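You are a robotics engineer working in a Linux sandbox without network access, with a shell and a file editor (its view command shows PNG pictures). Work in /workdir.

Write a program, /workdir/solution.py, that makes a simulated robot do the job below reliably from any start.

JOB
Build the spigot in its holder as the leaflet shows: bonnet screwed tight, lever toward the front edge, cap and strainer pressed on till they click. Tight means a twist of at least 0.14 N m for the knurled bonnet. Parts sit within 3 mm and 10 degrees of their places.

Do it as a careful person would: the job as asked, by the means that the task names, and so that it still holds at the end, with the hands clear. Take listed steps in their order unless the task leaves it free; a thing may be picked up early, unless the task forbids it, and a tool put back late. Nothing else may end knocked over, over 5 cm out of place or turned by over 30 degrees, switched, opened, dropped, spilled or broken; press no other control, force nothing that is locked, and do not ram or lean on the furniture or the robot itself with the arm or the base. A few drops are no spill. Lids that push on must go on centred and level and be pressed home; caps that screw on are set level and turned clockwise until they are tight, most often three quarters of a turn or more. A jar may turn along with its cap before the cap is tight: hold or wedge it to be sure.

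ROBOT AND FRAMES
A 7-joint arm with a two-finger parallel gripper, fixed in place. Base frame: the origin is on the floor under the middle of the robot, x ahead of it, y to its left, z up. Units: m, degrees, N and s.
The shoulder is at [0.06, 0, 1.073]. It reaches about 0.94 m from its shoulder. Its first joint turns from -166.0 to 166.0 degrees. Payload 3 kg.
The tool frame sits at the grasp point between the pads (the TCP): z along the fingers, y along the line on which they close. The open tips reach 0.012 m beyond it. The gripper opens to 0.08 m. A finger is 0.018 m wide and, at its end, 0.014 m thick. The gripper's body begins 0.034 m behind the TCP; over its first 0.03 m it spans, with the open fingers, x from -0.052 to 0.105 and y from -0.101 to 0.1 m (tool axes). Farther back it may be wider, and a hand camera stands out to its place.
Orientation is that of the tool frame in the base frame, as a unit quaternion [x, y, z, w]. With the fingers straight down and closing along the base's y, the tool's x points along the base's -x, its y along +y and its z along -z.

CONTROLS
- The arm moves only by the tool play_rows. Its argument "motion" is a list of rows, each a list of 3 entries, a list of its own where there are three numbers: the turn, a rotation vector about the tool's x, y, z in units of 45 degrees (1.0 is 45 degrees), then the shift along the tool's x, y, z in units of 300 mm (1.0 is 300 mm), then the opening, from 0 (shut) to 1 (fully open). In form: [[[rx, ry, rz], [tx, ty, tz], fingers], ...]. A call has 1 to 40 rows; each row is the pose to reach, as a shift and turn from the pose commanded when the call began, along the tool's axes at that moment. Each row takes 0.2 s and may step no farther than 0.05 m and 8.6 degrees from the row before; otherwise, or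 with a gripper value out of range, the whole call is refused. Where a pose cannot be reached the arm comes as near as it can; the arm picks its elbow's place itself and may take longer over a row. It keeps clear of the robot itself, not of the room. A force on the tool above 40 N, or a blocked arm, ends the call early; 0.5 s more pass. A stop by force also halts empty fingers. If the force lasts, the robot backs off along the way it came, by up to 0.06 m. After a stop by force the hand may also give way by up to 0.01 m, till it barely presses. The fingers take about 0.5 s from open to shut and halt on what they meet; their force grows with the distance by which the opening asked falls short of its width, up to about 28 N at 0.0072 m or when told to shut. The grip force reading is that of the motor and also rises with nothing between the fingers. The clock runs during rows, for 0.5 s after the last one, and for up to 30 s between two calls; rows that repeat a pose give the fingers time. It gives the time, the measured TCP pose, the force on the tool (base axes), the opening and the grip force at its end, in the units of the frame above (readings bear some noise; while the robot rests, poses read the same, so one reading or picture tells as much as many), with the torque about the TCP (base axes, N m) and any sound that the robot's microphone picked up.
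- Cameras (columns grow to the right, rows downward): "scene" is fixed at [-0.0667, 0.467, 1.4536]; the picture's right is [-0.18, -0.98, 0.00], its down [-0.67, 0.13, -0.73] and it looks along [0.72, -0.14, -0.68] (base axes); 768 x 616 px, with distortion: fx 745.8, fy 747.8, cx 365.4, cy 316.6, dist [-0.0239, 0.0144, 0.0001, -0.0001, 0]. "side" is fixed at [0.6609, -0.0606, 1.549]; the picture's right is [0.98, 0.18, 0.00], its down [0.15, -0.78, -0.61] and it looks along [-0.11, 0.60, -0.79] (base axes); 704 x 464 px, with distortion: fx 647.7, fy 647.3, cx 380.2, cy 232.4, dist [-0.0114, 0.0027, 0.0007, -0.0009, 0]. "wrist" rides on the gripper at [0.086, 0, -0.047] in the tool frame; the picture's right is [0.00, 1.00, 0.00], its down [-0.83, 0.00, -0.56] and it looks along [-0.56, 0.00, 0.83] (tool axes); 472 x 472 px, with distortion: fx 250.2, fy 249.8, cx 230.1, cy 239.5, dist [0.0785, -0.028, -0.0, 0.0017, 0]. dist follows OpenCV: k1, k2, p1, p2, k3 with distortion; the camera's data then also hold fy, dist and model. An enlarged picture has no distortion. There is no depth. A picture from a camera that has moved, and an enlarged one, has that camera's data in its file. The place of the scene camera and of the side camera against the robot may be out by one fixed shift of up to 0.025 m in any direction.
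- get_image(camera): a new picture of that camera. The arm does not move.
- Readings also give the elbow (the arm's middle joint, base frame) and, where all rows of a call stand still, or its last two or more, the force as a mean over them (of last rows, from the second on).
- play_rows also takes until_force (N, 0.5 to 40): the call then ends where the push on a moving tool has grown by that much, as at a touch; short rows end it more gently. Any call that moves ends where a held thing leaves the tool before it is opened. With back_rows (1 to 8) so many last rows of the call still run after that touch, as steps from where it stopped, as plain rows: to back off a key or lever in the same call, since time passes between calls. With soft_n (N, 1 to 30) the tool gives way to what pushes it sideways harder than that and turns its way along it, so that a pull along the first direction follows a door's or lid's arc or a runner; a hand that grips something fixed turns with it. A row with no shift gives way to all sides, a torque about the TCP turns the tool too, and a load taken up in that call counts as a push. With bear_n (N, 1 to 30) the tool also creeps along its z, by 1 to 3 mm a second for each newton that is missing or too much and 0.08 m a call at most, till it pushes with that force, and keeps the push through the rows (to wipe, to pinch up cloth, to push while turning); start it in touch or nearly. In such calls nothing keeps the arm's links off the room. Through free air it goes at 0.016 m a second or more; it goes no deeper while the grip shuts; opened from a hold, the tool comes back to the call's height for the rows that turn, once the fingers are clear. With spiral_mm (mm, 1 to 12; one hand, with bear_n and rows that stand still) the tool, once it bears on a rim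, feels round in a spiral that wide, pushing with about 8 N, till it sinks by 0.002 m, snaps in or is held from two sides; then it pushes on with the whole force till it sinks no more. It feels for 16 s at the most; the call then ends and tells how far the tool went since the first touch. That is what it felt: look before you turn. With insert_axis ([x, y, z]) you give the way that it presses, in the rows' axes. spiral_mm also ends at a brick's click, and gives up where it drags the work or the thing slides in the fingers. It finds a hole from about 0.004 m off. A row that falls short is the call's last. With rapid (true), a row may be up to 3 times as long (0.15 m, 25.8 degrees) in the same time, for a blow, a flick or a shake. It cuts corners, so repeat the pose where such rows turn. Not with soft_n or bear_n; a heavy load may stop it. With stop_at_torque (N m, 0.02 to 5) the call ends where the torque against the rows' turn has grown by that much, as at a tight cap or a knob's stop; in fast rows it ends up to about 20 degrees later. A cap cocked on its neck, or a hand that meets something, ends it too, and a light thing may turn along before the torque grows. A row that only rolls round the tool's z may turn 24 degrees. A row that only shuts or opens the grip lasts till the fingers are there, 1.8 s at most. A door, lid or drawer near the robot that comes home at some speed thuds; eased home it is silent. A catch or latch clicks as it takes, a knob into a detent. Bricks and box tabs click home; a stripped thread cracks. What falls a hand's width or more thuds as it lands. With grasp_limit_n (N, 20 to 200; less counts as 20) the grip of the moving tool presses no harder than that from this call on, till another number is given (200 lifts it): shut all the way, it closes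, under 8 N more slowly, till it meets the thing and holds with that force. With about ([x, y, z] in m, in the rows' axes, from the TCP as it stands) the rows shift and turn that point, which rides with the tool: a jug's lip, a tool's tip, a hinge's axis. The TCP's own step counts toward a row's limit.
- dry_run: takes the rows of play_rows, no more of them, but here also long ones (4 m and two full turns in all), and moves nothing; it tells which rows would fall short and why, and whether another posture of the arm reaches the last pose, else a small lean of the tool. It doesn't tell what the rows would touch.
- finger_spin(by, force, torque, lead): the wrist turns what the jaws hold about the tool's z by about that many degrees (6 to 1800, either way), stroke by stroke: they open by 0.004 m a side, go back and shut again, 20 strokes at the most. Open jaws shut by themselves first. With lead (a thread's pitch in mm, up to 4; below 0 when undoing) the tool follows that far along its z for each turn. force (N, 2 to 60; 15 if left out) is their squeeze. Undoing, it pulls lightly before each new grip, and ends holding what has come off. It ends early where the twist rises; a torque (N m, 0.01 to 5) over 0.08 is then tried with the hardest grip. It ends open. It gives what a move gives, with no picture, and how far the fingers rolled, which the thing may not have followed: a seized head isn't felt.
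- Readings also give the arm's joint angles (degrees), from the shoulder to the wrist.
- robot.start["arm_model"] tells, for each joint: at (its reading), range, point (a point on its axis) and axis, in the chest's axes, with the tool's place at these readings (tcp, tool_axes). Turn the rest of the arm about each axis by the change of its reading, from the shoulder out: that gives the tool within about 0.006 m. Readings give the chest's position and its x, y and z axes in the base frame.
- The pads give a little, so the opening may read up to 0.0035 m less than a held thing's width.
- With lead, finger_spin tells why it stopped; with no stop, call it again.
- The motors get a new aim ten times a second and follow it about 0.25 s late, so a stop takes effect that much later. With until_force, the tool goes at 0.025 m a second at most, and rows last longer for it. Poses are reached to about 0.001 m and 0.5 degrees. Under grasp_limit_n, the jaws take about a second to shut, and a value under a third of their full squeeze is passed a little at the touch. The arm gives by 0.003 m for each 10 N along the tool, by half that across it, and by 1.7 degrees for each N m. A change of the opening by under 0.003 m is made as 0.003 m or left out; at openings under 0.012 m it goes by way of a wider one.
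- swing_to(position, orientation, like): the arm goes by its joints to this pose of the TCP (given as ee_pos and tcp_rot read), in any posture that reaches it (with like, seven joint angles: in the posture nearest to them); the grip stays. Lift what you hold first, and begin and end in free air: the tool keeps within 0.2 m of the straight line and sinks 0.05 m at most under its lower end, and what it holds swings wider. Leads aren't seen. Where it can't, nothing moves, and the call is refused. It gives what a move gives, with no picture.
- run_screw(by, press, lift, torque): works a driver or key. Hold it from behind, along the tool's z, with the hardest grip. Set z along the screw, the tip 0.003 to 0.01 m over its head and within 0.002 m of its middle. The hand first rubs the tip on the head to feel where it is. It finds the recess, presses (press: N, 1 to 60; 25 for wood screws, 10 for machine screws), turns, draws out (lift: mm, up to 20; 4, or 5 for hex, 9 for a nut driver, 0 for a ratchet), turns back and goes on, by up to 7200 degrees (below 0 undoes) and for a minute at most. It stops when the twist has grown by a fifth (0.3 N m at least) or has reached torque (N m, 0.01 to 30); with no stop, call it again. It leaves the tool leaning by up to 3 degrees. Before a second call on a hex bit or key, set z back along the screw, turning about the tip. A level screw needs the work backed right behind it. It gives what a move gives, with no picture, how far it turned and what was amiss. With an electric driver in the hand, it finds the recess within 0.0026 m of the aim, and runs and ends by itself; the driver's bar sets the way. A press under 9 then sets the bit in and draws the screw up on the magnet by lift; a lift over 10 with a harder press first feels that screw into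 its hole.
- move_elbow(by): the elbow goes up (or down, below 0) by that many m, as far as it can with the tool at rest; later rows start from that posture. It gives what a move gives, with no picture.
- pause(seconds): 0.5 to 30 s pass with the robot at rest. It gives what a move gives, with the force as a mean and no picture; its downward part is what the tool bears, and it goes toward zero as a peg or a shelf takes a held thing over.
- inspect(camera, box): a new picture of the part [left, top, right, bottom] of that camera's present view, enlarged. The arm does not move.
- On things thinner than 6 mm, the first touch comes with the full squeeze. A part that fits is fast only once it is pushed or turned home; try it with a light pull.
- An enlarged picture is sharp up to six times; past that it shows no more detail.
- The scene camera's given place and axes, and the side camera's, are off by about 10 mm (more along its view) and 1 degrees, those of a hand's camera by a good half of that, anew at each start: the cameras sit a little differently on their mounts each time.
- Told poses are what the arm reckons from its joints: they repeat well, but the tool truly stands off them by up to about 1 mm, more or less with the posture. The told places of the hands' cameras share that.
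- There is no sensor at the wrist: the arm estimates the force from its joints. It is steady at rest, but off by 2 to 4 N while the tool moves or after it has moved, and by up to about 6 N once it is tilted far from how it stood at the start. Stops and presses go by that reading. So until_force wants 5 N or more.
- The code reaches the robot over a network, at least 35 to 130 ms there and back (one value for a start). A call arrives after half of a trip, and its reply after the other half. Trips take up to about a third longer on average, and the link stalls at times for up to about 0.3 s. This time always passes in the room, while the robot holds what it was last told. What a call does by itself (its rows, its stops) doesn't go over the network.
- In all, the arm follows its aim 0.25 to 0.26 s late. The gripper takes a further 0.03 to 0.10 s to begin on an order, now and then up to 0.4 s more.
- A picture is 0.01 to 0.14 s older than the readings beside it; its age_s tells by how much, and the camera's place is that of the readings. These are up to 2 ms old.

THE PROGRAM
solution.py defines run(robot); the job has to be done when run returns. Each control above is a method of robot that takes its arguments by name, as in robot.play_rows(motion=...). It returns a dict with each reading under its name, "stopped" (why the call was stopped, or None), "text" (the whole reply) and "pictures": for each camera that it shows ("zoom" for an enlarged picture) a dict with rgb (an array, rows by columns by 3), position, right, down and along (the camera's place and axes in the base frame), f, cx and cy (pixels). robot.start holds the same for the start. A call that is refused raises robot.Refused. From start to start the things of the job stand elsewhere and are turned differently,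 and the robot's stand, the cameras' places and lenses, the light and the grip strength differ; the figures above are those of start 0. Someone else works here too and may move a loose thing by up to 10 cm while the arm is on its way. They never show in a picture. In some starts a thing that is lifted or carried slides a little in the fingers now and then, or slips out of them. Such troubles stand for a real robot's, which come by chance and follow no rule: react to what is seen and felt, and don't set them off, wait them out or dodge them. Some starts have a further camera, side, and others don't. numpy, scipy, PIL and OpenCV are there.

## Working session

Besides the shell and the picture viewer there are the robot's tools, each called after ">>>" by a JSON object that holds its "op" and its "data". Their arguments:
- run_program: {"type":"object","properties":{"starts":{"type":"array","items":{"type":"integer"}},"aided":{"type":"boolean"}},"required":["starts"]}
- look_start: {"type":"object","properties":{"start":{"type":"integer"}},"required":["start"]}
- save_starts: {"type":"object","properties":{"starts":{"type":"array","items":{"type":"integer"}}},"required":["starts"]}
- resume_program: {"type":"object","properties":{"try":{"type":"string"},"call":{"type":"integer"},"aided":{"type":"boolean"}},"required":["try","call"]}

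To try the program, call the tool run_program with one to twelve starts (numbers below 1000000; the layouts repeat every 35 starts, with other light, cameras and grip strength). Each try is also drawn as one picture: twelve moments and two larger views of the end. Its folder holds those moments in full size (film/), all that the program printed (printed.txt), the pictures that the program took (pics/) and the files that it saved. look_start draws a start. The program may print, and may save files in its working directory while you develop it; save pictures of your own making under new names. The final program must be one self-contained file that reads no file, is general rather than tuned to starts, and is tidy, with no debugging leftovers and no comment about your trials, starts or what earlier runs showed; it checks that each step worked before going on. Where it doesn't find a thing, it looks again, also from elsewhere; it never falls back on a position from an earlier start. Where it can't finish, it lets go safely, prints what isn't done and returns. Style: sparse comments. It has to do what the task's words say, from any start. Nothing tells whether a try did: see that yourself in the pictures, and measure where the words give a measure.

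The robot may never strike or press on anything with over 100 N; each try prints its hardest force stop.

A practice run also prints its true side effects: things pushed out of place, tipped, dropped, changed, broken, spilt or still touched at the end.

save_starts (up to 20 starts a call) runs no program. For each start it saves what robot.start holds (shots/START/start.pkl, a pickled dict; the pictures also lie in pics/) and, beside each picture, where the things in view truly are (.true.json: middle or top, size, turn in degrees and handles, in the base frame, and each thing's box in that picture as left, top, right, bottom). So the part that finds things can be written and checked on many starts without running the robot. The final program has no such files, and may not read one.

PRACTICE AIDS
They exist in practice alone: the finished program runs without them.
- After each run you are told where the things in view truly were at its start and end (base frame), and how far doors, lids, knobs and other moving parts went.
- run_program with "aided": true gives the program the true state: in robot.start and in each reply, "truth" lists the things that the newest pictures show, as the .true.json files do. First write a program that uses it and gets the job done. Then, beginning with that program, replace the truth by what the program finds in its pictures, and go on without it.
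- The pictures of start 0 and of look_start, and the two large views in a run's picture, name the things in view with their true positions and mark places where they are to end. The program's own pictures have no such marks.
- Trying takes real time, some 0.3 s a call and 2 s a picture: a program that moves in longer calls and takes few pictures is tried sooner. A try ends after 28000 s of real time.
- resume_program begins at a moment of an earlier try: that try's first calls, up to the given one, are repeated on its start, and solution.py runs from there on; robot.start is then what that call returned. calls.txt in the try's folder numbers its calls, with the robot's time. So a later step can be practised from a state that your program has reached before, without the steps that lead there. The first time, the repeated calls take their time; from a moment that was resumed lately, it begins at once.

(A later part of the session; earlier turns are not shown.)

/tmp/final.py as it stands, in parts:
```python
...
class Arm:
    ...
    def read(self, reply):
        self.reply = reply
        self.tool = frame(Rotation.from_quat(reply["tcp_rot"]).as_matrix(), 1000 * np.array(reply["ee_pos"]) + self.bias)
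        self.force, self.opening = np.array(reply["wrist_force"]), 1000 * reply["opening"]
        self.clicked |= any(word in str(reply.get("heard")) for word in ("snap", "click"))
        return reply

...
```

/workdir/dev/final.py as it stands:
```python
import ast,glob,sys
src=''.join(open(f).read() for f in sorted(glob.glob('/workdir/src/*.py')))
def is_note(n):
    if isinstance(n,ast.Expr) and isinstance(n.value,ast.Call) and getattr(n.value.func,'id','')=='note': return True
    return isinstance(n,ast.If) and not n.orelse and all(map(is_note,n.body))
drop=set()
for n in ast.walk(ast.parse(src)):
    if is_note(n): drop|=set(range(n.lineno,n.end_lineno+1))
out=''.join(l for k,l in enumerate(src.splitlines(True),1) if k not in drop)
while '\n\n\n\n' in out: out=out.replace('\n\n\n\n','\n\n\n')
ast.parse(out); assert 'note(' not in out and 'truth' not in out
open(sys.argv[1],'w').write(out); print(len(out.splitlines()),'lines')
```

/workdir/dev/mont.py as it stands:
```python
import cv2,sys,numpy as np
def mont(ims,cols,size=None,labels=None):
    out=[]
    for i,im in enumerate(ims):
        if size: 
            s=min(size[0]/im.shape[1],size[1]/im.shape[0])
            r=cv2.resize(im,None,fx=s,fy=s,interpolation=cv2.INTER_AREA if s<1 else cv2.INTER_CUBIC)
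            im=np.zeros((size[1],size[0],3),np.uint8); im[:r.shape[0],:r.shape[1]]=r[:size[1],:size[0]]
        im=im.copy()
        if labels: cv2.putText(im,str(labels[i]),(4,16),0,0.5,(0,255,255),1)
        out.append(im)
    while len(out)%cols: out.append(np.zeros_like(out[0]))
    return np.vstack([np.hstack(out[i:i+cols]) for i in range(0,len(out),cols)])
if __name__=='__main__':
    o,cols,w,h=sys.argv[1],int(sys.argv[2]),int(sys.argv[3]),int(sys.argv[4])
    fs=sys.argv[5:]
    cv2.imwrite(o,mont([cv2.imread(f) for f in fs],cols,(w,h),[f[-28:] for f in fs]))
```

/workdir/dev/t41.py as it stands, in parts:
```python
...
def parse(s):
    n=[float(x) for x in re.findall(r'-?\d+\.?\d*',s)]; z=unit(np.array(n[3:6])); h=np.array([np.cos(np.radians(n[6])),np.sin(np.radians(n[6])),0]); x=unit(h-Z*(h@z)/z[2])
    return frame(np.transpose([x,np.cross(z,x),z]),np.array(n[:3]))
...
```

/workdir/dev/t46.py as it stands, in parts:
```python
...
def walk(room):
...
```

```bash
cd /workdir && sed -n 1800,2200p solution.py
```

```text
            arm.grip(self.width - 2.2 if lightly else 0)
            if arm.opening > self.width + 0.7 or lightly and arm.reply["grasp_force"] > 15:
                arm.grip(self.width + PLAY)
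                raise Again(f"the fingers caught more than the {name}")
        except Again:
            arm.move(tool @ BACK)
            raise
        self.holding, self.held = name, inv(arm.tool) @ self.poses.pop(name)
        self.squashed = name in RINGS and hold.across
        if self.squashed:
            self.held = self.held @ turn(Z, heading(self.held[1, :3]) - 90)
        return True

    def lift(self):
        self.arm.move(shift(z=25) @ self.arm.aim, 8)
        self.in_hand()

    def let_go(self):
        arm = self.arm
        arm.ease()
        self.poses[self.holding], self.holding = arm.tool @ self.held, None
        arm.grip(self.width + PLAY)
        arm.move(arm.aim @ BACK, 12)

    def set_down(self):
        """Leaves the held part on a free spot of the bench, or failing that, right below."""
        arm, name = self.arm, self.holding
        for _ in range(4):
            before = self.held
            _, T, settled = self.planner.leave(name, inv(before), self.width, self.planner.free_spots(name))
            if T is None:
                break
            arrived = self.go(shift(z=20) @ T @ inv(self.held))
            self.in_hand()
            if arrived and abs(self.held - before).max() < 1:
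                arm.move(shift(z=-0.3) @ T @ inv(self.held), 3, loaded=True, until_force=6)
                self.let_go()
                self.poses[name] = settled
                self.planner.used.append(settled)
                if not near(T, settled, 5, 5) or abs(settled[2, 2]) < 0.5:
                    self.fallen.add(name)
                return
        arm.move(shift(z=self.room.level - arm.aim[2, 3]) @ arm.aim, 5, until_force=6)
        self.let_go()
        self.fallen.add(name)

    def move_aside(self, name):
        if self.grasp(name, lambda T: self.planner.plan_aside(name, T, self.arm.tool)):
            self.lift()
            self.set_down()
            return True
        return False

    def shove(self, name):
        """Pushes a fallen part out into the open. False if there is no way to."""
        arm, way = self.arm, self.planner.plan_shove(name)
        if way is None:
            return False
        start, push, arm.asked = *way, 0
        self.planner.tried.append(start)
        if self.go(start @ BACK):
            if not arm.move(start, 4, until_force=8):
                arm.move(shift(*push) @ start, 4, until_force=8)
            arm.move(arm.aim @ BACK)
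            self.last_seen[name] = self.poses.pop(name)[:3, 3] + 0.8 * push
        return True


# ---------------------------------------------------------------- the job

class Job(Hands):

    def __init__(self, robot):
        super().__init__(robot)
        self.done, self.doubts = [], []

    def seat(self, name):
        return self.poses[PARTS[name].base] @ PARTS[name].seat

    def remeasure(self, names, slack, followers, size):
        """Fits things on the holder afresh, as one piece; their followers are taken to have moved with them."""
        T, shape = self.poses[names[0]], Shape()
        for name in names:
            shape.add(SHAPES[name], inv(T) @ self.poses[name])
        shape.finished(SHAPES[names[0]].middle)
        view = self.sight(names[0], T, size)
        view.screens = [screen for screen in view.screens if all(screen[0] is not SHAPES[name] for name in names)]
        guesses = [T @ turn(Z, a) for a in np.unique(np.arange(-3, 4) * slack[5])]
        moved = search(shape, guesses, [view], 2.5 * np.array(slack)[[0, 0, 2]], 0.7, (slack[0], slack[0], *slack[2:]))[0]
        stayed, moved = (refine(shape, P, [view], slack, (0.8, 0.4, 0.25), T, T[:3, :3]) for P in (T, moved))
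        P, score = moved if moved[1] > stayed[1] + 0.03 else stayed
        if score > 0.35:
            for other in {*names, *followers}:
                self.poses[other] = P @ inv(T) @ self.poses[other]

    def check_base(self, name):
        self.remeasure(["holder"], (0.6, 0.6, 0.6, 0, 0, 0), self.built, 125)
        if self.built:
            stack = [other for other in ("body", "bonnet") if other in self.built and other != name or other == "body"]
            self.remeasure(stack, (2.8, 0.5, 0.05, 0, 0, 1.5), self.built, 120)
        if PARTS[name].base == "core" and "cap" not in self.built:
            self.remeasure(["core"], (0.4, 0.4, 0.05, 0.3, 0.3, 2), (), 75)

    def shank_error(self):
        """The shift from where the shank's tip is thought to be to where it is seen."""
        shape, T = SHAPES["shank"], self.poses["body"]
        view = self.sight("body", T @ shift(*shape.middle - SHAPES["body"].middle), 45)
        P = search(shape, [T], [view], (1.5, 1.5, 1.5), 0.5, (0.5, 0.5, 0.5, 0, 0, 0))[0]
        P, score = refine(shape, P, [view], (0.5, 0.7, 0.5, 0, 0, 0), (0.4, 0.25), T, T[:3, :3])
        return shift(*(P - T)[:3, 3] * (score > FOUND))

    def insert(self):
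        """Brings the held part to its base and in, and lets it go there."""
        arm, name = self.arm, self.holding
        part = PARTS[name]
        for attempt in range(5):
            way = self.planner.deliver(name, self.seat(name), self.held, self.width)
            if way is None:
                break
            relative, drop, error = inv(self.poses[part.base]) @ way[0], way[1], np.eye(4)

            def tool_at(short):
                return error @ self.poses[part.base] @ relative @ shift(z=short) @ inv(self.held)

            hover, before = tool_at(part.mouth + HOVER), self.held
            perch = tool_at(part.mouth + 16) @ shift(y=-22 if attempt % 2 else 22)
            roomy = self.room.gap(arm.joints.path(hover, perch, 8), self.width, apply(self.held, skin_of(name))) > 3
            arrived = self.go(perch if roomy else hover)
            self.in_hand()
            if not arrived or abs(self.held - before).max() > 2:
                continue
            self.check_base(name)
            arm.move(tool_at(part.mouth + HOVER))
            self.in_hand()
            if name in ON_SHANK:
                error = self.shank_error()
            arm.settle(tool_at(part.mouth + 3))
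            arm.clicked = False
            if not arm.move(tool_at(drop - 0.5), 2.5, loaded=True, until_force=part.force) and name in CLICKING and not drop:
                arm.push(tool_at(0), -way[0][:3, 2], 14, 7, True, 0)
            self.in_hand()
            off = inv(error @ self.poses[part.base] @ relative) @ arm.tool @ self.held
            if off[2, 3] < part.caught:
                return self.let_go()
            arm.move(shift(*(part.mouth + HOVER + 3 - off[2, 3]) * self.seat(name)[:3, 2]) @ arm.tool, 5)
            self.in_hand()
        self.set_down()
        raise Again(f"the {name} would not go in")

    def shortfall(self, name):
        """How far a part on the holder is from its seat, as seen from here; None if it isn't to be seen there."""
        self.check_base(name)
        part, shape, seat = PARTS[name], SHAPES[name], self.seat(name)
        seat = seat @ turn(Z, heading((inv(seat) @ self.poses.get(name, seat))[:3, 0]))
        view = self.sight(name, seat @ shift(z=part.caught / 2), 2 * shape.radius + part.caught + 14)
        step = 10 if name in RINGS else 4
        for steps in dict(seal=2, gasket=1).get(name, 0), 3:
            turns = grid((0, 0, 12), 2) if name == "lever" and not steps else step * grid((steps, steps, 0), 1)
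            guesses = [seat @ shift(z=z) @ turn(cocked) for z in np.arange(1, part.caught + 5, 3) for cocked in turns]
            T = search(shape, guesses, [view], (1.5, 1.5, 1.5), 0.5, np.repeat([0.5, 2 + steps * step / 3], 3), keep=6)[0]
            prior = frame(T[:3, :3], apply(seat, (0, 0, (inv(seat) @ T)[2, 3])))
            play = 0.7 if steps or name == "body" else 0.3
            slack = play, play, 3, 2, 2, 4 if part.period else 0
            T, score = refine(shape, T, [view], slack, (0.4, 0.25), prior, seat[:3, :3])
            if score > FOUND:
                break
        if score < FOUND or between(view.eye - seat[:3, 3], seat[:3, 2]) < 18 or not self.credible(name, T, score, view):
            return None
        self.poses[name] = T
        if name not in self.built:
            self.built.append(name)
        return (inv(seat) @ T)[2, 3]

    def measure(self, name):
        """The same, from other sides too if need be."""
        short = self.shortfall(name)
        for _ in self.circle(apply(self.seat(name), SHAPES[name].middle), 3) if short is None else ():
            if (short := self.shortfall(name)) is not None:
                break
        if short is None:
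            self.built = [other for other in self.built if other != name]
            self.poses.pop(name, None)
            self.fallen.add(name)
            raise Again(f"the {name} is not on its base")
        return short

    def press(self, name, press, short, force):
        """Pushes a part toward its seat with the fingertips. Returns how far from the press's end they stopped."""
        arm, base = self.arm, PARTS[name].base
        end = self.planner.pressing(name, press, self.seat(name), short)
        if end is None:
            raise Unfinished(f"there is no room to press the {name} home")
        relative, way, arm.asked = inv(self.poses[base]) @ end, -self.seat(name)[:3, 2], press.opening
        before = shift(*-(short - press.leaves + 4) * way)
        self.planner.tried.append(end)
        if not self.go(before @ end @ BACK):
            return short
        self.check_base(name)
        end, off = self.poses[base] @ relative, (self.poses[name] - self.seat(name))[:3] @ (0, 0, press.top, 1)
        off = np.clip(off - way * (off @ way), -press.follow, press.follow)
        if name == "gasket":
            # It cocks and jams unless the push eases it off the side of the shank that it drags on.
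            across = np.cross(way, end[:3, 1])
            dragging = across * np.clip(across @ (0.4 * Z + 6 * self.poses[name][:3, 2] * (self.poses[name][:3, 2] @ way)), -1, 1)
            end, off = shift(*2.5 * dragging) @ end, -0.8 * dragging
        arm.move(shift(*off) @ before @ end, 10, until_force=8)
        arm.push(end, way, force, 0.5 if press.aside else 4, name in CLICKING, off)
        felt = (end - arm.tool)[:3, 3] @ way
        arm.move(before @ end, 8)
        arm.move(before @ end @ BACK, 15)
        return felt

    def press_home(self, name, short):
        for press in PRESSES[name]:
            for harder in (0, 5, 10, 10):
                if self.arm.clicked and short < 2 if name in CLICKING else short < 2 * press.leaves + 0.7:
                    break
                felt, short = self.press(name, press, short, press.force + harder), self.measure(name)
                if short < press.leaves + 2:
                    short = min(short, press.leaves + max(felt, 0))
        if name in CLICKING and not self.arm.clicked:
            self.doubts.append(f"the {name} was not heard to click")
        seat = self.seat(name)
        self.poses[name] = seat @ turn(Z, heading((inv(seat) @ self.poses[name])[:3, 0])) @ shift(z=max(short, 0))
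        return short

    def screw(self, short):
        """Turns the bonnet down till it is tight."""
        arm = self.arm
        for _ in range(5):
            tools = [self.seat("bonnet") @ shift(z=short) @ touch(PARTS["bonnet"].grips[0].floor, a, 0) for a in range(0, 360, 10)]
            tool, before = tools[int(np.argmin(self.planner.costs(tools)))], self.poses["body"]
            arm.asked = PARTS["bonnet"].grips[0].width + PLAY
            if not self.go(tool @ BACK):
                continue
            self.check_base("bonnet")
            stuck = arm.move(shift(*(self.poses["body"] - before)[:3, 3]) @ tool, 8, until_force=8)
            tight = not stuck and any(arm.spin(720, 0.27, 2) for _ in range(3))
            arm.move(arm.aim @ BACK, 12)
            short = self.measure("bonnet")
            if tight and short < 1:
                centring = shift(*(self.poses["bonnet"] - self.seat("bonnet"))[:2, 3])
                self.poses.update({name: centring @ self.poses[name] for name in self.built})
                self.poses["bonnet"] = self.seat("bonnet")
                return short
        raise Unfinished("the bonnet is not tight")

    def read_core(self):
        """The bonnet may have dragged the core round."""
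        guesses = [self.seat("core") @ turn(Z, a) for a in range(0, 180, 6)]
        for _ in chain([None], self.circle(apply(guesses[0], 50 * Z), 4)):
            view = self.sight("core", guesses[0] @ shift(z=20), 45)
            T = search(SHAPES["core"], guesses, [view], (2, 2, 1.5), 0.5, (0.6, 0.6, 0.5, 0.3, 0.3, 3), keep=8)[0]
            T, score = swivel(SHAPES["core"], T, [view], 180)
            if score > 0.58:
                self.poses["core"] = T
                self.poses["core"] = self.seat("core") @ turn(Z, wrap(self.yaw("core"), 180) - self.yaw("liner"))
                return
        raise Unfinished("the core's flats can't be made out")

    def yaw(self, name):
        return heading((inv(self.poses["holder"]) @ self.poses[name])[:3, 0])

    def point_lever(self):
        """Turns the lever toward the front edge; it has some play on the core, so it first goes a little farther."""
        for _ in range(3):
            yaw = self.yaw("lever")
            if abs(yaw) < 4 or not self.grasp("lever", lambda T: self.planner.plan_shift("lever", T, T @ turn(Z, -yaw), self.arm.tool)):
                return
            start, past = self.arm.tool @ self.held, -yaw - 5 * np.sign(yaw)
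            pivot = shift(*start[:3, 3])
            angles = [*np.linspace(0, past, int(abs(past) / 4) + 2), past, -yaw, -yaw]
            self.arm.follow([pivot @ turn(Z, a) @ inv(pivot) @ start @ inv(self.held) for a in angles], loaded=True)
            self.let_go()
            self.poses["core"] = self.poses["core"] @ turn(Z, -self.yaw("core"))
            self.measure("lever")

    def centre_body(self):
        """The pushes along the shank leave the body at one end of its play in the holder; the strainer draws it back."""
        for _ in range(3):
            self.check_base("strainer")
            change = self.seat("body") @ inv(self.poses["body"])
            if abs(apply(change, [self.poses[name][:3, 3] for name in PARTS]) - [self.poses[name][:3, 3] for name in PARTS]).max() < 1.2:
                return
            if not self.grasp("strainer", lambda T: self.planner.plan_shift("strainer", T, change @ T, self.arm.tool)):
                return
            goal = self.seat("body") @ PARTS["strainer"].seat
            goal = goal @ turn(Z, heading((inv(goal) @ self.arm.tool @ self.held)[:3, 0]))
            self.arm.move(shift(*(goal - self.arm.tool @ self.held)[:3, 3] * (1, 1, 0)) @ self.arm.aim, 1, until_force=8)
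            self.let_go()
            for name in self.built:
                self.poses[name] = self.poses[name] if name == "strainer" else change @ self.poses[name]

    def locate(self, name):
        """Finds a part that has gone astray, on its base or on the bench."""
        if name in self.poses:
            return
        if name in self.fallen and norm((self.last_seen.get(name, 0) - self.seat(name)[:3, 3])[:2]) < 60:
            for _ in self.circle(apply(self.seat(name), SHAPES[name].middle), 2):
                if self.shortfall(name) is not None:
                    return
        if not self.hunt(name):
            raise Unfinished(f"the {name} was not found")

    def fit(self, name):
        """One step of the leaflet."""
        self.locate(name)
        if name not in self.built:
            if not self.grasp(name, lambda T: self.planner.plan(name, T, self.seat(name), self.arm.tool)):
                self.make_room(name)
                raise Again(f"the {name} had to be set down first")
            self.lift()
            self.insert()
        short = self.measure(name)
        if name in PRESSES:
            short = self.press_home(name, short)
        elif name == "bonnet":
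            short = self.screw(short)
            self.read_core()
        elif name == "lever":
            self.point_lever()
            if abs(self.yaw("lever")) > 10:
                raise Unfinished("the lever doesn't point to the front edge")
        if short > 2:
            raise Unfinished(f"the {name} did not go home")

    def persist(self, step, *arguments):
        for _ in range(12):
            try:
                return step(*arguments)
            except Again as trouble:
                reason = str(trouble)
        raise Unfinished(reason)

    def make_room(self, name):
        """Moves a part to a free spot, or first a neighbour that is in the hand's way."""
        self.locate(name)
        if self.move_aside(name):
            return
        other = self.planner.blocker(name, self.loose(name), self.arm.tool)
        self.planner.crowded.append(self.poses[name][:3, 3])
        if other and self.move_aside(other):
            raise Again(f"the {other} was in the way of the {name}")
        if name in self.fallen and self.shove(name):
            raise Again(f"the {name} lies where it can't be taken")
        raise Unfinished(f"the {name} can't be reached")

    def prepare(self):
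        self.find_holder()
        self.circle_holder()
        self.survey()
        for name in list(hemmed_in(self.room, self.arm.tool)):
            with suppress(Unfinished):
                self.persist(self.make_room, name)

    def build(self):
        for name in PARTS:
            if name not in self.done:
                self.persist(self.fit, name)
                self.done.append(name)
        self.persist(self.centre_body)

    def withdraw(self):
        if self.holding:
            with suppress(Again):
                self.set_down()
        if "holder" in self.poses and not self.go(self.parking()):
            self.soar(self.parking())


def run(robot):
    job = Job(robot)
    for steps in (job.prepare, job.build), (job.withdraw,):
        try:
            for step in steps:
                step()
        except Exception as trouble:
            job.doubts.append(str(trouble))
    left = [name for name in PARTS if name not in job.done]
    print(f"Not fitted: {', '.join(left)}." if left else "The spigot is built.")
    for doubt in job.doubts:
        print(f"Trouble: {doubt}.")
```

```bash
cd /workdir && python3 - <<'E'
import re
p='dev/final.py'
s=open(p).read()
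s=s.replace("while '\\n\\n\\n\\n' in out","out=out.replace('\\n# -----','\\n\\n# -----')\nwhile '\\n\\n\\n\\n' in out")
open(p,'w').write(s)
E
python3 dev/final.py /workdir/solution.py && grep -n -B3 '^# ----' solution.py | head -40
python3 - <<'E'
import ast
src=open('/workdir/solution.py').read()
t=ast.parse(src)
# unused locals and unused top-level names
names={n.id for n in ast.walk(t) if isinstance(n,ast.Name) and isinstance(n.ctx,ast.Load)}|{n.attr for n in ast.walk(t) if isinstance(n,ast.Attribute) and isinstance(n.ctx,ast.Load)}
for f in ast.walk(t):
    if isinstance(f,ast.FunctionDef):
        if f.name not in names and f.name not in('run','__init__'): print('unused def',f.name)
        st={n.id for n in ast.walk(f) if isinstance(n,ast.Name) and isinstance(n.ctx,ast.Store)}|{a.arg for a in f.args.args}
        ld={n.id for n in ast.walk(f) if isinstance(n,ast.Name) and isinstance(n.ctx,ast.Load)}
        for v in st-ld-{'_','self'}: print('unused local',f.name,v)
for n in ast.walk(t):
    if isinstance(n,ast.Attribute) and isinstance(n.ctx,ast.Store) and n.attr not in names: print('unused attr',n.attr)
for n in t.body:
    if isinstance(n,ast.Assign):
        for x in ast.walk(n):
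            if isinstance(x,ast.Name) and isinstance(x.ctx,ast.Store) and x.id not in names: print('unused global',x.id)
    if isinstance(n,(ast.Import,ast.ImportFrom)):
        for a in n.names:
            if (a.asname or a.name) not in names: print('unused import',a.name)
E
```

```text
2183 lines
15-X, Y, Z = np.eye(3)
16-
17-
18:# ---------------------------------------------------------------- poses
--
73-    return np.stack(np.meshgrid(*axes), -1).reshape(-1, 3).astype(float)
74-
75-
76:# ---------------------------------------------------------------- shapes
--
195-    return out
196-
197-
198:# ---------------------------------------------------------------- the things of the job
--
404-              shank=shank_shape(), leaflet=leaflet_shape(), bottle=bottle_shape(), pads=pad_shape())
405-
406-
407:# ---------------------------------------------------------------- pictures
--
609-    return max(fits, key=lambda fit: fit[1])
610-
611-
612:# ---------------------------------------------------------------- the arm
--
827-        return self.picture(camera, np.r_[at - half, at + half])
828-
829-
830:# ---------------------------------------------------------------- finding things
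--
956-    return *poses(fit.x), fit.fun[9:].std()
957-
958-
959:# ---------------------------------------------------------------- keeping clear
--
1026-        return None
1027-
1028-
1029:# ---------------------------------------------------------------- grasps
--
```

>>> {"op": "run_program", "data": {"starts": [140,141,142,143,144,145,146,147,148,149,150,151]}}

```text
start 140: the program ran to its end; ended at 886 s after 472 calls; force stops 0; side effects: none; picture: runs/068_start140/film.png
truly, at the start (base frame, m): spigot body middle [0.444, 0.559, 0.758], turned 1.0 degrees; valve liner middle [0.666, 0.426, 0.755], turned 46.0 degrees; valve core middle [0.471, 0.409, 0.773], turned 50.0 degrees; stem seal middle [0.716, 0.389, 0.755], turned -30.0 degrees; spigot lever middle [0.52, 0.323, 0.746], turned -6.0 degrees; shank gasket middle [0.688, 0.341, 0.762], turned -120.0 degrees; knurled bonnet middle [0.524, 0.61, 0.75], turned -38.0 degrees; stem cap middle [0.528, 0.395, 0.748], turned -14.0 degrees; mesh strainer middle [0.663, 0.289, 0.757], turned 136.0 degrees; parts rest middle [0.688, 0.34, 0.748], turned -30.0 degrees
truly, at the end (base frame, m): spigot body middle [0.593, 0.475, 0.792], turned -47.0 degrees; valve liner middle [0.593, 0.475, 0.793], turned -46.0 degrees; valve core middle [0.593, 0.475, 0.811], turned -43.0 degrees; stem seal middle [0.593, 0.475, 0.811], turned -127.0 degrees; spigot lever middle [0.579, 0.46, 0.828], turned -43.0 degrees; shank gasket middle [0.614, 0.454, 0.792], turned -137.0 degrees; knurled bonnet middle [0.593, 0.475, 0.812], turned -55.0 degrees; stem cap middle [0.593, 0.475, 0.843], turned -108.0 degrees; mesh strainer middle [0.639, 0.427, 0.792], turned -137.0 degrees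; parts rest middle [0.687, 0.339, 0.748], turned -30.0 degrees; gift bottle middle [0.31, 0.631, 0.812], turned -70.0 degrees; gift bottle middle [0.37, 0.691, 0.812], turned -45.0 degrees
The spigot is built.

start 141: the program ran to its end; ended at 768 s after 435 calls; force stops 0; side effects: none; picture: runs/068_start141/film.png
truly, at the start (base frame, m): spigot body middle [0.653, 0.496, 0.758], turned -120.0 degrees; valve liner middle [0.29, 0.452, 0.755], turned 67.0 degrees; valve core middle [0.29, 0.674, 0.773], turned 54.0 degrees; stem seal middle [0.566, 0.662, 0.755], turned -12.0 degrees; spigot lever middle [0.382, 0.438, 0.746], turned -75.0 degrees; shank gasket middle [0.555, 0.608, 0.762], turned -102.0 degrees; knurled bonnet middle [0.326, 0.524, 0.75], turned -165.0 degrees; stem cap middle [0.506, 0.473, 0.748], turned 111.0 degrees; mesh strainer middle [0.548, 0.551, 0.757], turned 155.0 degrees; gift bottle middle [0.123, 0.465, 0.812], turned -25.0 degrees; gift bottle middle [0.123, 0.55, 0.812], turned 0.0 degrees; gift bottle middle [0.123, 0.635, 0.812], turned 25.0 degrees; carrying handle middle [-0.045, 0.426, 0.761], turned 90.0 degrees; carrier base middle [-0.045, 0.545, 0.746], turned 0.0 degrees; handle rest middle [-0.045, 0.425, 0.749], turned 0.0 degrees; handle knob middle [-0.105, 0.65, 0.75], turned 0.0 degrees
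truly, at the end (base frame, m): spigot body middle [0.434, 0.555, 0.792], turned -1.0 degrees; valve liner middle [0.434, 0.554, 0.794], turned -4.0 degrees; valve core middle [0.434, 0.555, 0.811], turned 2.0 degrees; stem seal middle [0.434, 0.555, 0.811], turned 140.0 degrees; spigot lever middle [0.435, 0.533, 0.829], turned 2.0 degrees; shank gasket middle [0.463, 0.554, 0.792], turned -91.0 degrees; knurled bonnet middle [0.433, 0.555, 0.812], turned -131.0 degrees; stem cap middle [0.434, 0.555, 0.843], turned 105.0 degrees; mesh strainer middle [0.5, 0.554, 0.792], turned -91.0 degrees; gift bottle middle [0.123, 0.465, 0.812], turned -25.0 degrees; gift bottle middle [0.123, 0.55, 0.812], turned 0.0 degrees; gift bottle middle [0.123, 0.635, 0.812], turned 25.0 degrees; parts rest middle [0.555, 0.607, 0.748], turned -12.0 degrees
The spigot is built.

start 142: the program ran to its end; ended at 763 s after 413 calls; force stops 0; side effects: none; picture: runs/068_start142/film.png
truly, at the start (base frame, m): spigot body middle [0.212, 0.398, 0.758], turned 177.0 degrees; valve liner middle [0.322, 0.348, 0.755], turned -68.0 degrees; valve core middle [0.438, 0.358, 0.773], turned 102.0 degrees; stem seal middle [0.564, 0.528, 0.755], turned -37.0 degrees; spigot lever middle [0.439, 0.286, 0.746], turned 69.0 degrees; shank gasket middle [0.531, 0.484, 0.762], turned -127.0 degrees; knurled bonnet middle [0.37, 0.575, 0.75], turned -139.0 degrees; stem cap middle [0.522, 0.362, 0.748], turned -2.0 degrees; mesh strainer middle [0.5, 0.436, 0.757], turned 129.0 degrees; parts rest middle [0.53, 0.483, 0.748], turned -37.0 degrees; gift bottle middle [0.073, 0.365, 0.812], turned -25.0 degrees; gift bottle middle [0.073, 0.45, 0.812], turned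 0.0 degrees
truly, at the end (base frame, m): spigot body middle [0.383, 0.456, 0.792], turned -1.0 degrees; valve liner middle [0.383, 0.456, 0.793], turned -1.0 degrees; valve core middle [0.383, 0.456, 0.811], turned 177.0 degrees; stem seal middle [0.383, 0.456, 0.811], turned 88.0 degrees; spigot lever middle [0.381, 0.435, 0.828], turned -6.0 degrees; shank gasket middle [0.413, 0.455, 0.791], turned -91.0 degrees; knurled bonnet middle [0.383, 0.456, 0.812], turned 162.0 degrees; stem cap middle [0.383, 0.456, 0.843], turned 16.0 degrees; mesh strainer middle [0.45, 0.455, 0.792], turned 90.0 degrees; parts rest middle [0.53, 0.484, 0.748], turned -37.0 degrees; gift bottle middle [0.073, 0.365, 0.812], turned -25.0 degrees; gift bottle middle [0.073, 0.45, 0.812], turned 0.0 degrees; gift bottle middle [0.073, 0.535, 0.812], turned 25.0 degrees; spigot leaflet middle [0.333, 0.773, 0.873], turned -6.0 degrees
The spigot is built.

start 143: the program ran to its end; ended at 1071 s after 546 calls; force stops 0; side effects: none; picture: runs/068_start143/film.png
truly, at the start (base frame, m): spigot body middle [0.257, 0.546, 0.758], turned 146.0 degrees; valve liner middle [0.497, 0.438, 0.755], turned -149.0 degrees; valve core middle [0.545, 0.731, 0.773], turned -152.0 degrees; stem seal middle [0.578, 0.659, 0.755], turned -20.0 degrees; spigot lever middle [0.423, 0.487, 0.746], turned 26.0 degrees; shank gasket middle [0.56, 0.607, 0.762], turned -110.0 degrees; knurled bonnet middle [0.347, 0.607, 0.75], turned 176.0 degrees; stem cap middle [0.546, 0.422, 0.748], turned 66.0 degrees; mesh strainer middle [0.545, 0.552, 0.757], turned 147.0 degrees
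truly, at the end (base frame, m): spigot body middle [0.435, 0.605, 0.792], turned 0.0 degrees; valve liner middle [0.435, 0.605, 0.794], turned 179.0 degrees; valve core middle [0.434, 0.605, 0.811], turned 176.0 degrees; stem seal middle [0.435, 0.605, 0.811], turned -130.0 degrees; spigot lever middle [0.433, 0.584, 0.829], turned -4.0 degrees; shank gasket middle [0.464, 0.605, 0.791], turned -91.0 degrees; knurled bonnet middle [0.434, 0.605, 0.812], turned 141.0 degrees; stem cap middle [0.434, 0.605, 0.843], turned 84.0 degrees; mesh strainer middle [0.501, 0.604, 0.792], turned -91.0 degrees; gift bottle middle [0.123, 0.515, 0.812], turned -25.0 degrees; gift bottle middle [0.123, 0.6, 0.812], turned 0.0 degrees; gift bottle middle [0.123, 0.685, 0.812], turned 25.0 degrees; parts rest middle [0.559, 0.605, 0.748], turned -20.0 degrees
The spigot is built.

start 144: the program ran to its end; ended at 818 s after 458 calls; force stops 0; side effects: none; picture: runs/068_start144/film.png
truly, at the start (base frame, m): spigot body middle [0.597, 0.11, 0.758], turned 135.0 degrees; valve liner middle [0.656, 0.196, 0.755], turned -154.0 degrees; valve core middle [0.698, 0.318, 0.773], turned -46.0 degrees; stem seal middle [0.94, 0.046, 0.755], turned -54.0 degrees; spigot lever middle [0.75, -0.047, 0.746], turned 36.0 degrees; shank gasket middle [0.896, 0.013, 0.762], turned -144.0 degrees; knurled bonnet middle [0.701, 0.233, 0.75], turned -36.0 degrees; stem cap middle [0.746, -0.137, 0.748], turned -35.0 degrees; mesh strainer middle [0.853, -0.024, 0.757], turned 113.0 degrees; gift bottle middle [0.486, 0.242, 0.812], turned -70.0 degrees
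truly, at the end (base frame, m): spigot body middle [0.77, 0.086, 0.792], turned -44.0 degrees; valve liner middle [0.77, 0.086, 0.793], turned 135.0 degrees; valve core middle [0.77, 0.086, 0.811], turned -47.0 degrees; stem seal middle [0.77, 0.086, 0.811], turned 42.0 degrees; spigot lever middle [0.754, 0.072, 0.828], turned -47.0 degrees; shank gasket middle [0.791, 0.065, 0.792], turned 46.0 degrees; knurled bonnet middle [0.77, 0.086, 0.812], turned -43.0 degrees; stem cap middle [0.77, 0.086, 0.843], turned -30.0 degrees; mesh strainer middle [0.817, 0.04, 0.792], turned 46.0 degrees; gift bottle middle [0.486, 0.242, 0.812], turned -70.0 degrees; gift bottle middle [0.547, 0.302, 0.812], turned -45.0 degrees; gift bottle middle [0.607, 0.362, 0.812], turned -20.0 degrees; carrying handle middle [0.34, 0.333, 0.761], turned 45.0 degrees
The spigot is built.

start 145: the program ran to its end; ended at 981 s after 539 calls; force stops 0; side effects: none; picture: runs/068_start145/film.png
truly, at the start (base frame, m): spigot body middle [0.395, 0.411, 0.758], turned -135.0 degrees; valve liner middle [0.566, 0.37, 0.755], turned -1.0 degrees; valve core middle [0.43, 0.582, 0.773], turned 110.0 degrees; stem seal middle [0.69, 0.58, 0.755], turned -2.0 degrees; spigot lever middle [0.492, 0.348, 0.746], turned -33.0 degrees; shank gasket middle [0.688, 0.525, 0.762], turned -92.0 degrees; knurled bonnet middle [0.529, 0.634, 0.75], turned -94.0 degrees; stem cap middle [0.611, 0.485, 0.748], turned 35.0 degrees; mesh strainer middle [0.691, 0.468, 0.757], turned 165.0 degrees; gift bottle middle [0.223, 0.5, 0.812], turned 0.0 degrees; gift bottle middle [0.223, 0.585, 0.812], turned 25.0 degrees; gift bottle middle [0.223, 0.415, 0.812], turned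 -25.0 degrees; carrier base middle [0.055, 0.495, 0.746], turned 0.0 degrees; carrying handle middle [0.055, 0.376, 0.761], turned 90.0 degrees; handle rest middle [0.055, 0.375, 0.749], turned 0.0 degrees; handle knob middle [-0.005, 0.6, 0.75], turned 0.0 degrees
truly, at the end (base frame, m): spigot body middle [0.535, 0.505, 0.792], turned 0.0 degrees; valve liner middle [0.535, 0.506, 0.793], turned 1.0 degrees; valve core middle [0.535, 0.506, 0.811], turned 177.0 degrees; stem seal middle [0.535, 0.505, 0.811], turned -143.0 degrees; spigot lever middle [0.534, 0.485, 0.828], turned -3.0 degrees; shank gasket middle [0.565, 0.505, 0.792], turned -90.0 degrees; knurled bonnet middle [0.535, 0.505, 0.812], turned -61.0 degrees; stem cap middle [0.535, 0.506, 0.843], turned 5.0 degrees; mesh strainer middle [0.602, 0.505, 0.792], turned -90.0 degrees; gift bottle middle [0.223, 0.415, 0.812], turned -25.0 degrees; gift bottle middle [0.223, 0.5, 0.812], turned 0.0 degrees; gift bottle middle [0.223, 0.585, 0.812], turned 25.0 degrees; carrying handle middle [0.055, 0.376, 0.761], turned 90.0 degrees; parts rest middle [0.687, 0.524, 0.748], turned -2.0 degrees
The spigot is built.

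start 146: the program ran to its end; ended at 620 s after 384 calls; force stops 0; side effects: none; picture: runs/068_start146/film.png
truly, at the start (base frame, m): spigot body middle [0.362, 0.402, 0.758], turned -52.0 degrees; valve liner middle [0.412, 0.559, 0.755], turned -122.0 degrees; valve core middle [0.699, 0.431, 0.773], turned -65.0 degrees; stem seal middle [0.681, 0.315, 0.755], turned -52.0 degrees; spigot lever middle [0.462, 0.265, 0.746], turned 67.0 degrees; shank gasket middle [0.638, 0.281, 0.762], turned -142.0 degrees; knurled bonnet middle [0.511, 0.547, 0.75], turned 180.0 degrees; stem cap middle [0.498, 0.209, 0.748], turned 32.0 degrees; mesh strainer middle [0.596, 0.242, 0.757], turned 114.0 degrees; berry infuser middle [0.785, 0.014, 0.763], turned -45.0 degrees; trial jar middle [0.846, -0.047, 0.787], turned -45.0 degrees
truly, at the end (base frame, m): spigot body middle [0.522, 0.405, 0.792], turned -46.0 degrees; valve liner middle [0.522, 0.405, 0.793], turned -136.0 degrees; valve core middle [0.522, 0.405, 0.811], turned -44.0 degrees; stem seal middle [0.522, 0.405, 0.811], turned -56.0 degrees; spigot lever middle [0.507, 0.39, 0.828], turned -44.0 degrees; shank gasket middle [0.543, 0.383, 0.791], turned -136.0 degrees; knurled bonnet middle [0.522, 0.405, 0.812], turned 166.0 degrees; stem cap middle [0.522, 0.405, 0.843], turned 52.0 degrees; mesh strainer middle [0.569, 0.357, 0.792], turned -136.0 degrees; parts rest middle [0.637, 0.28, 0.748], turned -52.0 degrees; gift bottle middle [0.239, 0.56, 0.812], turned -70.0 degrees; gift bottle middle [0.299, 0.62, 0.812], turned -45.0 degrees; gift bottle middle [0.359, 0.68, 0.812], turned -20.0 degrees
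The spigot is built.

start 147: the program ran to its end; ended at 672 s after 411 calls; force stops 0; side effects: none; picture: runs/068_start147/film.png
truly, at the start (base frame, m): spigot body middle [0.257, 0.46, 0.758], turned -36.0 degrees; valve liner middle [0.207, 0.544, 0.755], turned -84.0 degrees; valve core middle [0.352, 0.426, 0.773], turned 18.0 degrees; stem seal middle [0.51, 0.672, 0.755], turned -7.0 degrees; spigot lever middle [0.434, 0.41, 0.746], turned 122.0 degrees; shank gasket middle [0.502, 0.617, 0.762], turned -97.0 degrees; knurled bonnet middle [0.332, 0.609, 0.75], turned 169.0 degrees; stem cap middle [0.56, 0.479, 0.748], turned -8.0 degrees; mesh strainer middle [0.5, 0.56, 0.757], turned 159.0 degrees
truly, at the end (base frame, m): spigot body middle [0.385, 0.555, 0.792], turned 0.0 degrees; valve liner middle [0.385, 0.556, 0.793], turned -180.0 degrees; valve core middle [0.385, 0.556, 0.811], turned -1.0 degrees; stem seal middle [0.385, 0.555, 0.811], turned 25.0 degrees; spigot lever middle [0.385, 0.534, 0.829], turned -1.0 degrees; shank gasket middle [0.415, 0.555, 0.791], turned -90.0 degrees; knurled bonnet middle [0.385, 0.555, 0.812], turned 104.0 degrees; stem cap middle [0.385, 0.556, 0.843], turned -1.0 degrees; mesh strainer middle [0.452, 0.555, 0.792], turned -90.0 degrees; gift bottle middle [0.073, 0.465, 0.812], turned -25.0 degrees; gift bottle middle [0.073, 0.55, 0.812], turned 0.0 degrees; gift bottle middle [0.073, 0.635, 0.812], turned 25.0 degrees; parts rest middle [0.502, 0.616, 0.748], turned -7.0 degrees
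The spigot is built.

start 148: the program ran to its end; ended at 706 s after 443 calls; force stops 0; side effects: none; picture: runs/068_start148/film.png
truly, at the start (base frame, m): spigot body middle [0.535, 0.625, 0.758], turned -64.0 degrees; valve liner middle [0.357, 0.425, 0.755], turned -140.0 degrees; valve core middle [0.589, 0.362, 0.773], turned -44.0 degrees; stem seal middle [0.654, 0.618, 0.755], turned 2.0 degrees; spigot lever middle [0.483, 0.386, 0.746], turned 9.0 degrees; shank gasket middle [0.656, 0.563, 0.762], turned -88.0 degrees; knurled bonnet middle [0.442, 0.564, 0.75], turned 65.0 degrees; stem cap middle [0.634, 0.407, 0.748], turned 14.0 degrees; mesh strainer middle [0.663, 0.506, 0.757], turned 169.0 degrees; gift bottle middle [0.223, 0.415, 0.812], turned -25.0 degrees; gift bottle middle [0.223, 0.5, 0.812], turned 0.0 degrees; gift bottle middle [0.223, 0.585, 0.812], turned 25.0 degrees
truly, at the end (base frame, m): spigot body middle [0.534, 0.505, 0.792], turned 0.0 degrees; valve liner middle [0.534, 0.505, 0.793], turned 180.0 degrees; valve core middle [0.534, 0.505, 0.811], turned 2.0 degrees; stem seal middle [0.535, 0.505, 0.811], turned -135.0 degrees; spigot lever middle [0.535, 0.484, 0.828], turned 1.0 degrees; shank gasket middle [0.564, 0.505, 0.792], turned -90.0 degrees; knurled bonnet middle [0.534, 0.505, 0.812], turned 61.0 degrees; stem cap middle [0.534, 0.505, 0.843], turned 10.0 degrees; mesh strainer middle [0.601, 0.505, 0.792], turned -94.0 degrees; gift bottle middle [0.223, 0.415, 0.812], turned -25.0 degrees; gift bottle middle [0.223, 0.5, 0.812], turned 0.0 degrees; gift bottle middle [0.223, 0.585, 0.812], turned 25.0 degrees; parts rest middle [0.656, 0.562, 0.748], turned 2.0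 degrees; carrying handle middle [0.055, 0.376, 0.761], turned 90.0 degrees
The spigot is built.

start 149: the program ran to its end; ended at 674 s after 423 calls; force stops 0; side effects: none; picture: runs/068_start149/film.png
truly, at the start (base frame, m): spigot body middle [0.457, 0.639, 0.758], turned -64.0 degrees; valve liner middle [0.285, 0.475, 0.755], turned -13.0 degrees; valve core middle [0.317, 0.528, 0.773], turned 124.0 degrees; stem seal middle [0.548, 0.603, 0.755], turned 21.0 degrees; spigot lever middle [0.532, 0.411, 0.746], turned 74.0 degrees; shank gasket middle [0.568, 0.551, 0.762], turned -69.0 degrees; knurled bonnet middle [0.376, 0.525, 0.75], turned -28.0 degrees; stem cap middle [0.634, 0.403, 0.748], turned 29.0 degrees; mesh strainer middle [0.593, 0.5, 0.757], turned -173.0 degrees; gift bottle middle [0.173, 0.415, 0.812], turned -25.0 degrees; gift bottle middle [0.173, 0.5, 0.812], turned 0.0 degrees
truly, at the end (base frame, m): spigot body middle [0.484, 0.505, 0.792], turned -1.0 degrees; valve liner middle [0.483, 0.505, 0.793], turned -91.0 degrees; valve core middle [0.483, 0.505, 0.811], turned 3.0 degrees; stem seal middle [0.483, 0.505, 0.811], turned -81.0 degrees; spigot lever middle [0.485, 0.484, 0.828], turned 3.0 degrees; shank gasket middle [0.513, 0.505, 0.792], turned -91.0 degrees; knurled bonnet middle [0.483, 0.505, 0.812], turned -59.0 degrees; stem cap middle [0.483, 0.505, 0.843], turned 43.0 degrees; mesh strainer middle [0.55, 0.504, 0.792], turned -92.0 degrees; gift bottle middle [0.173, 0.415, 0.812], turned -25.0 degrees; gift bottle middle [0.173, 0.5, 0.812], turned 0.0 degrees; gift bottle middle [0.173, 0.585, 0.812], turned 25.0 degrees; parts rest middle [0.569, 0.55, 0.748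], turned 21.0 degrees
The spigot is built.

start 150: the program ran to its end; ended at 796 s after 434 calls; force stops 0; side effects: none; picture: runs/068_start150/film.png
truly, at the start (base frame, m): spigot body middle [0.828, 0.157, 0.758], turned 27.0 degrees; valve liner middle [0.572, 0.111, 0.755], turned -156.0 degrees; valve core middle [0.47, 0.082, 0.773], turned 90.0 degrees; stem seal middle [0.825, 0.041, 0.755], turned -39.0 degrees; spigot lever middle [0.598, -0.034, 0.746], turned 106.0 degrees; shank gasket middle [0.79, -0.002, 0.762], turned -129.0 degrees; knurled bonnet middle [0.629, 0.191, 0.75], turned -80.0 degrees; stem cap middle [0.633, -0.105, 0.748], turned -65.0 degrees; mesh strainer middle [0.758, -0.05, 0.757], turned 128.0 degrees; gift bottle middle [0.416, 0.242, 0.812], turned -70.0 degrees; gift bottle middle [0.476, 0.302, 0.812], turned -45.0 degrees; carrying handle middle [0.269, 0.333, 0.761], turned 45.0 degrees; gift bottle middle [0.536, 0.362, 0.812], turned -20.0 degrees; handle rest middle [0.269, 0.332, 0.749], turned -45.0 degrees; carrier base middle [0.354, 0.417, 0.746], turned -45.0 degrees
truly, at the end (base frame, m): spigot body middle [0.7, 0.085, 0.792], turned -46.0 degrees; valve liner middle [0.7, 0.086, 0.793], turned -136.0 degrees; valve core middle [0.7, 0.086, 0.811], turned 135.0 degrees; stem seal middle [0.7, 0.086, 0.811], turned 56.0 degrees; spigot lever middle [0.685, 0.071, 0.828], turned -45.0 degrees; shank gasket middle [0.721, 0.064, 0.792], turned -136.0 degrees; knurled bonnet middle [0.7, 0.086, 0.812], turned -110.0 degrees; stem cap middle [0.7, 0.086, 0.843], turned -48.0 degrees; mesh strainer middle [0.747, 0.038, 0.792], turned -136.0 degrees; gift bottle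 middle [0.416, 0.242, 0.812], turned -70.0 degrees; gift bottle middle [0.476, 0.302, 0.812], turned -45.0 degrees; gift bottle middle [0.536, 0.362, 0.812], turned -20.0 degrees; parts rest middle [0.79, -0.003, 0.748], turned -39.0 degrees
The spigot is built.

start 151: the program ran to its end; ended at 743 s after 412 calls; force stops 0; side effects: none; picture: runs/068_start151/film.png
truly, at the start (base frame, m): spigot body middle [0.401, 0.336, 0.758], turned 27.0 degrees; valve liner middle [0.411, 0.443, 0.755], turned -95.0 degrees; valve core middle [0.44, 0.663, 0.773], turned -126.0 degrees; stem seal middle [0.558, 0.593, 0.755], turned 17.0 degrees; spigot lever middle [0.664, 0.417, 0.746], turned -101.0 degrees; shank gasket middle [0.574, 0.54, 0.762], turned -73.0 degrees; knurled bonnet middle [0.405, 0.575, 0.75], turned 125.0 degrees; stem cap middle [0.524, 0.425, 0.748], turned 33.0 degrees; mesh strainer middle [0.595, 0.487, 0.757], turned -177.0 degrees; gift bottle middle [0.173, 0.415, 0.812], turned -25.0 degrees; gift bottle middle [0.173, 0.5, 0.812], turned 0.0 degrees; gift bottle middle [0.173, 0.585, 0.812], turned 25.0 degrees; parts rest middle [0.574, 0.539, 0.748], turned 17.0 degrees
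truly, at the end (base frame, m): spigot body middle [0.483, 0.505, 0.792], turned -1.0 degrees; valve liner middle [0.483, 0.505, 0.793], turned -91.0 degrees; valve core middle [0.483, 0.505, 0.811], turned -178.0 degrees; stem seal middle [0.483, 0.505, 0.811], turned -65.0 degrees; spigot lever middle [0.484, 0.484, 0.829], turned 2.0 degrees; shank gasket middle [0.513, 0.504, 0.792], turned 89.0 degrees; knurled bonnet middle [0.483, 0.505, 0.812], turned 124.0 degrees; stem cap middle [0.483, 0.505, 0.843], turned 32.0 degrees; mesh strainer middle [0.55, 0.503, 0.792], turned -92.0 degrees; gift bottle middle [0.173, 0.415, 0.812], turned -25.0 degrees; gift bottle middle [0.173, 0.5, 0.812], turned 0.0 degrees; gift bottle middle [0.173, 0.585, 0.812], turned 25.0 degrees; parts rest middle [0.574, 0.54, 0.748], turned 17.0 degrees
The spigot is built.
```

```bash
cd /workdir && python3 dev/final.py /tmp/check.py && cmp /tmp/check.py solution.py && echo same && ls runs | tail -13 && ls runs/068_start143 && cat runs/068_start143/printed.txt && head -5 runs/068_start143/calls.txt && grep -n -i "finger_spin" runs/068_start143/calls.txt | cut -c1-300
```

```text
2183 lines
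same
067_start138
068_start140
068_start141
068_start142
068_start143
068_start144
068_start145
068_start146
068_start147
068_start148
068_start149
068_start150
068_start151
calls.txt
film
film.png
pics
printed.txt
solution.py
The spigot is built.
1 1.3 s play_rows
2 4.3 s swing_to
3 5.4 s play_rows
4 5.5 s inspect
5 5.7 s inspect
365:365 762.5 s finger_spin
366:366 797.7 s finger_spin
```

View /workdir/runs/068_start143/film.png

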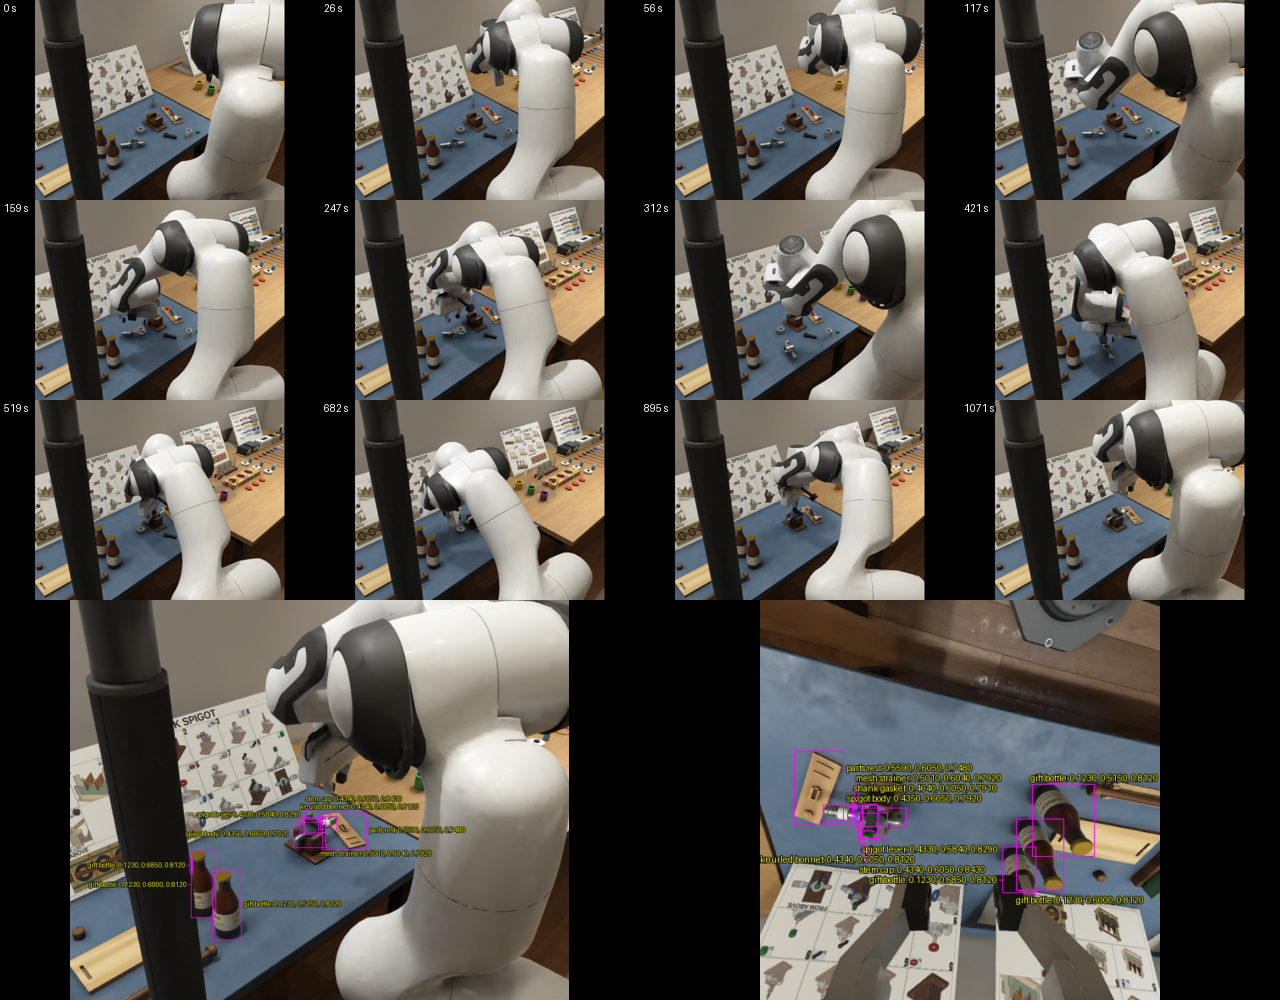

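```bash
cd /workdir && ls runs/068_start143/pics | head -8; ls runs/068_start143/pics | wc -l; cat runs/068_start143/pics/$(ls runs/068_start143/pics | grep json | sed -n 6p); echo; cut -d' ' -f4- runs/068_start*/calls.txt | sort | uniq -c; cat dev/sv.py
```

```text
000_scene.json
000_scene.png
000_side.json
000_side.png
000_wrist.json
000_wrist.png
005_zoom.json
005_zoom.png
452
{"position": [0.2516, 0.6074, 1.1451], "right": [0.1748, -0.9847, -0.001], "down": [-0.9011, -0.1596, -0.403], "along": [0.3967, 0.0712, -0.9152], "f": 763.9, "cx": 674.8, "cy": -168.6, "age_s": 0.024}
     24 finger_spin
   2274 inspect
   3057 play_rows
     15 swing_to
# usage: sv.py cols size run sel [run sel ...]
import sys,pickle,cv2,numpy as np,glob
sys.path.insert(0,'/workdir/dev')
from mont import mont
ims=[];lab=[]; cols,sz=int(sys.argv[1]),int(sys.argv[2]); args=sys.argv[3:]
for run,sel in zip(args[::2],args[1::2]):
    L=pickle.load(open(f'/workdir/runs/{run}/log.pkl','rb'))['views']; idx=[]
    for t in sel.split(','):
        if ':' in t: a,b=t.split(':'); idx+=list(range(len(L)))[slice(int(a) if a else None,int(b) if b else None)]
        elif t: idx.append(int(t)%len(L))
    for i in idx:
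        im=cv2.imdecode(L[i]['png'],1)[:,:,::-1].copy()
        for at,ok in L[i].get('marks',[]):
            for a,o in zip(at,ok): cv2.circle(im,tuple(int(round(x*8)) for x in a),10,(0,255,0) if o else (255,0,255),-1,cv2.LINE_AA,3)
        ims.append(im); lab.append(f'{run.split("start")[-1]} #{i}')
cv2.imwrite('/workdir/v/m1.png',mont(ims,cols,(sz,sz),lab))
```

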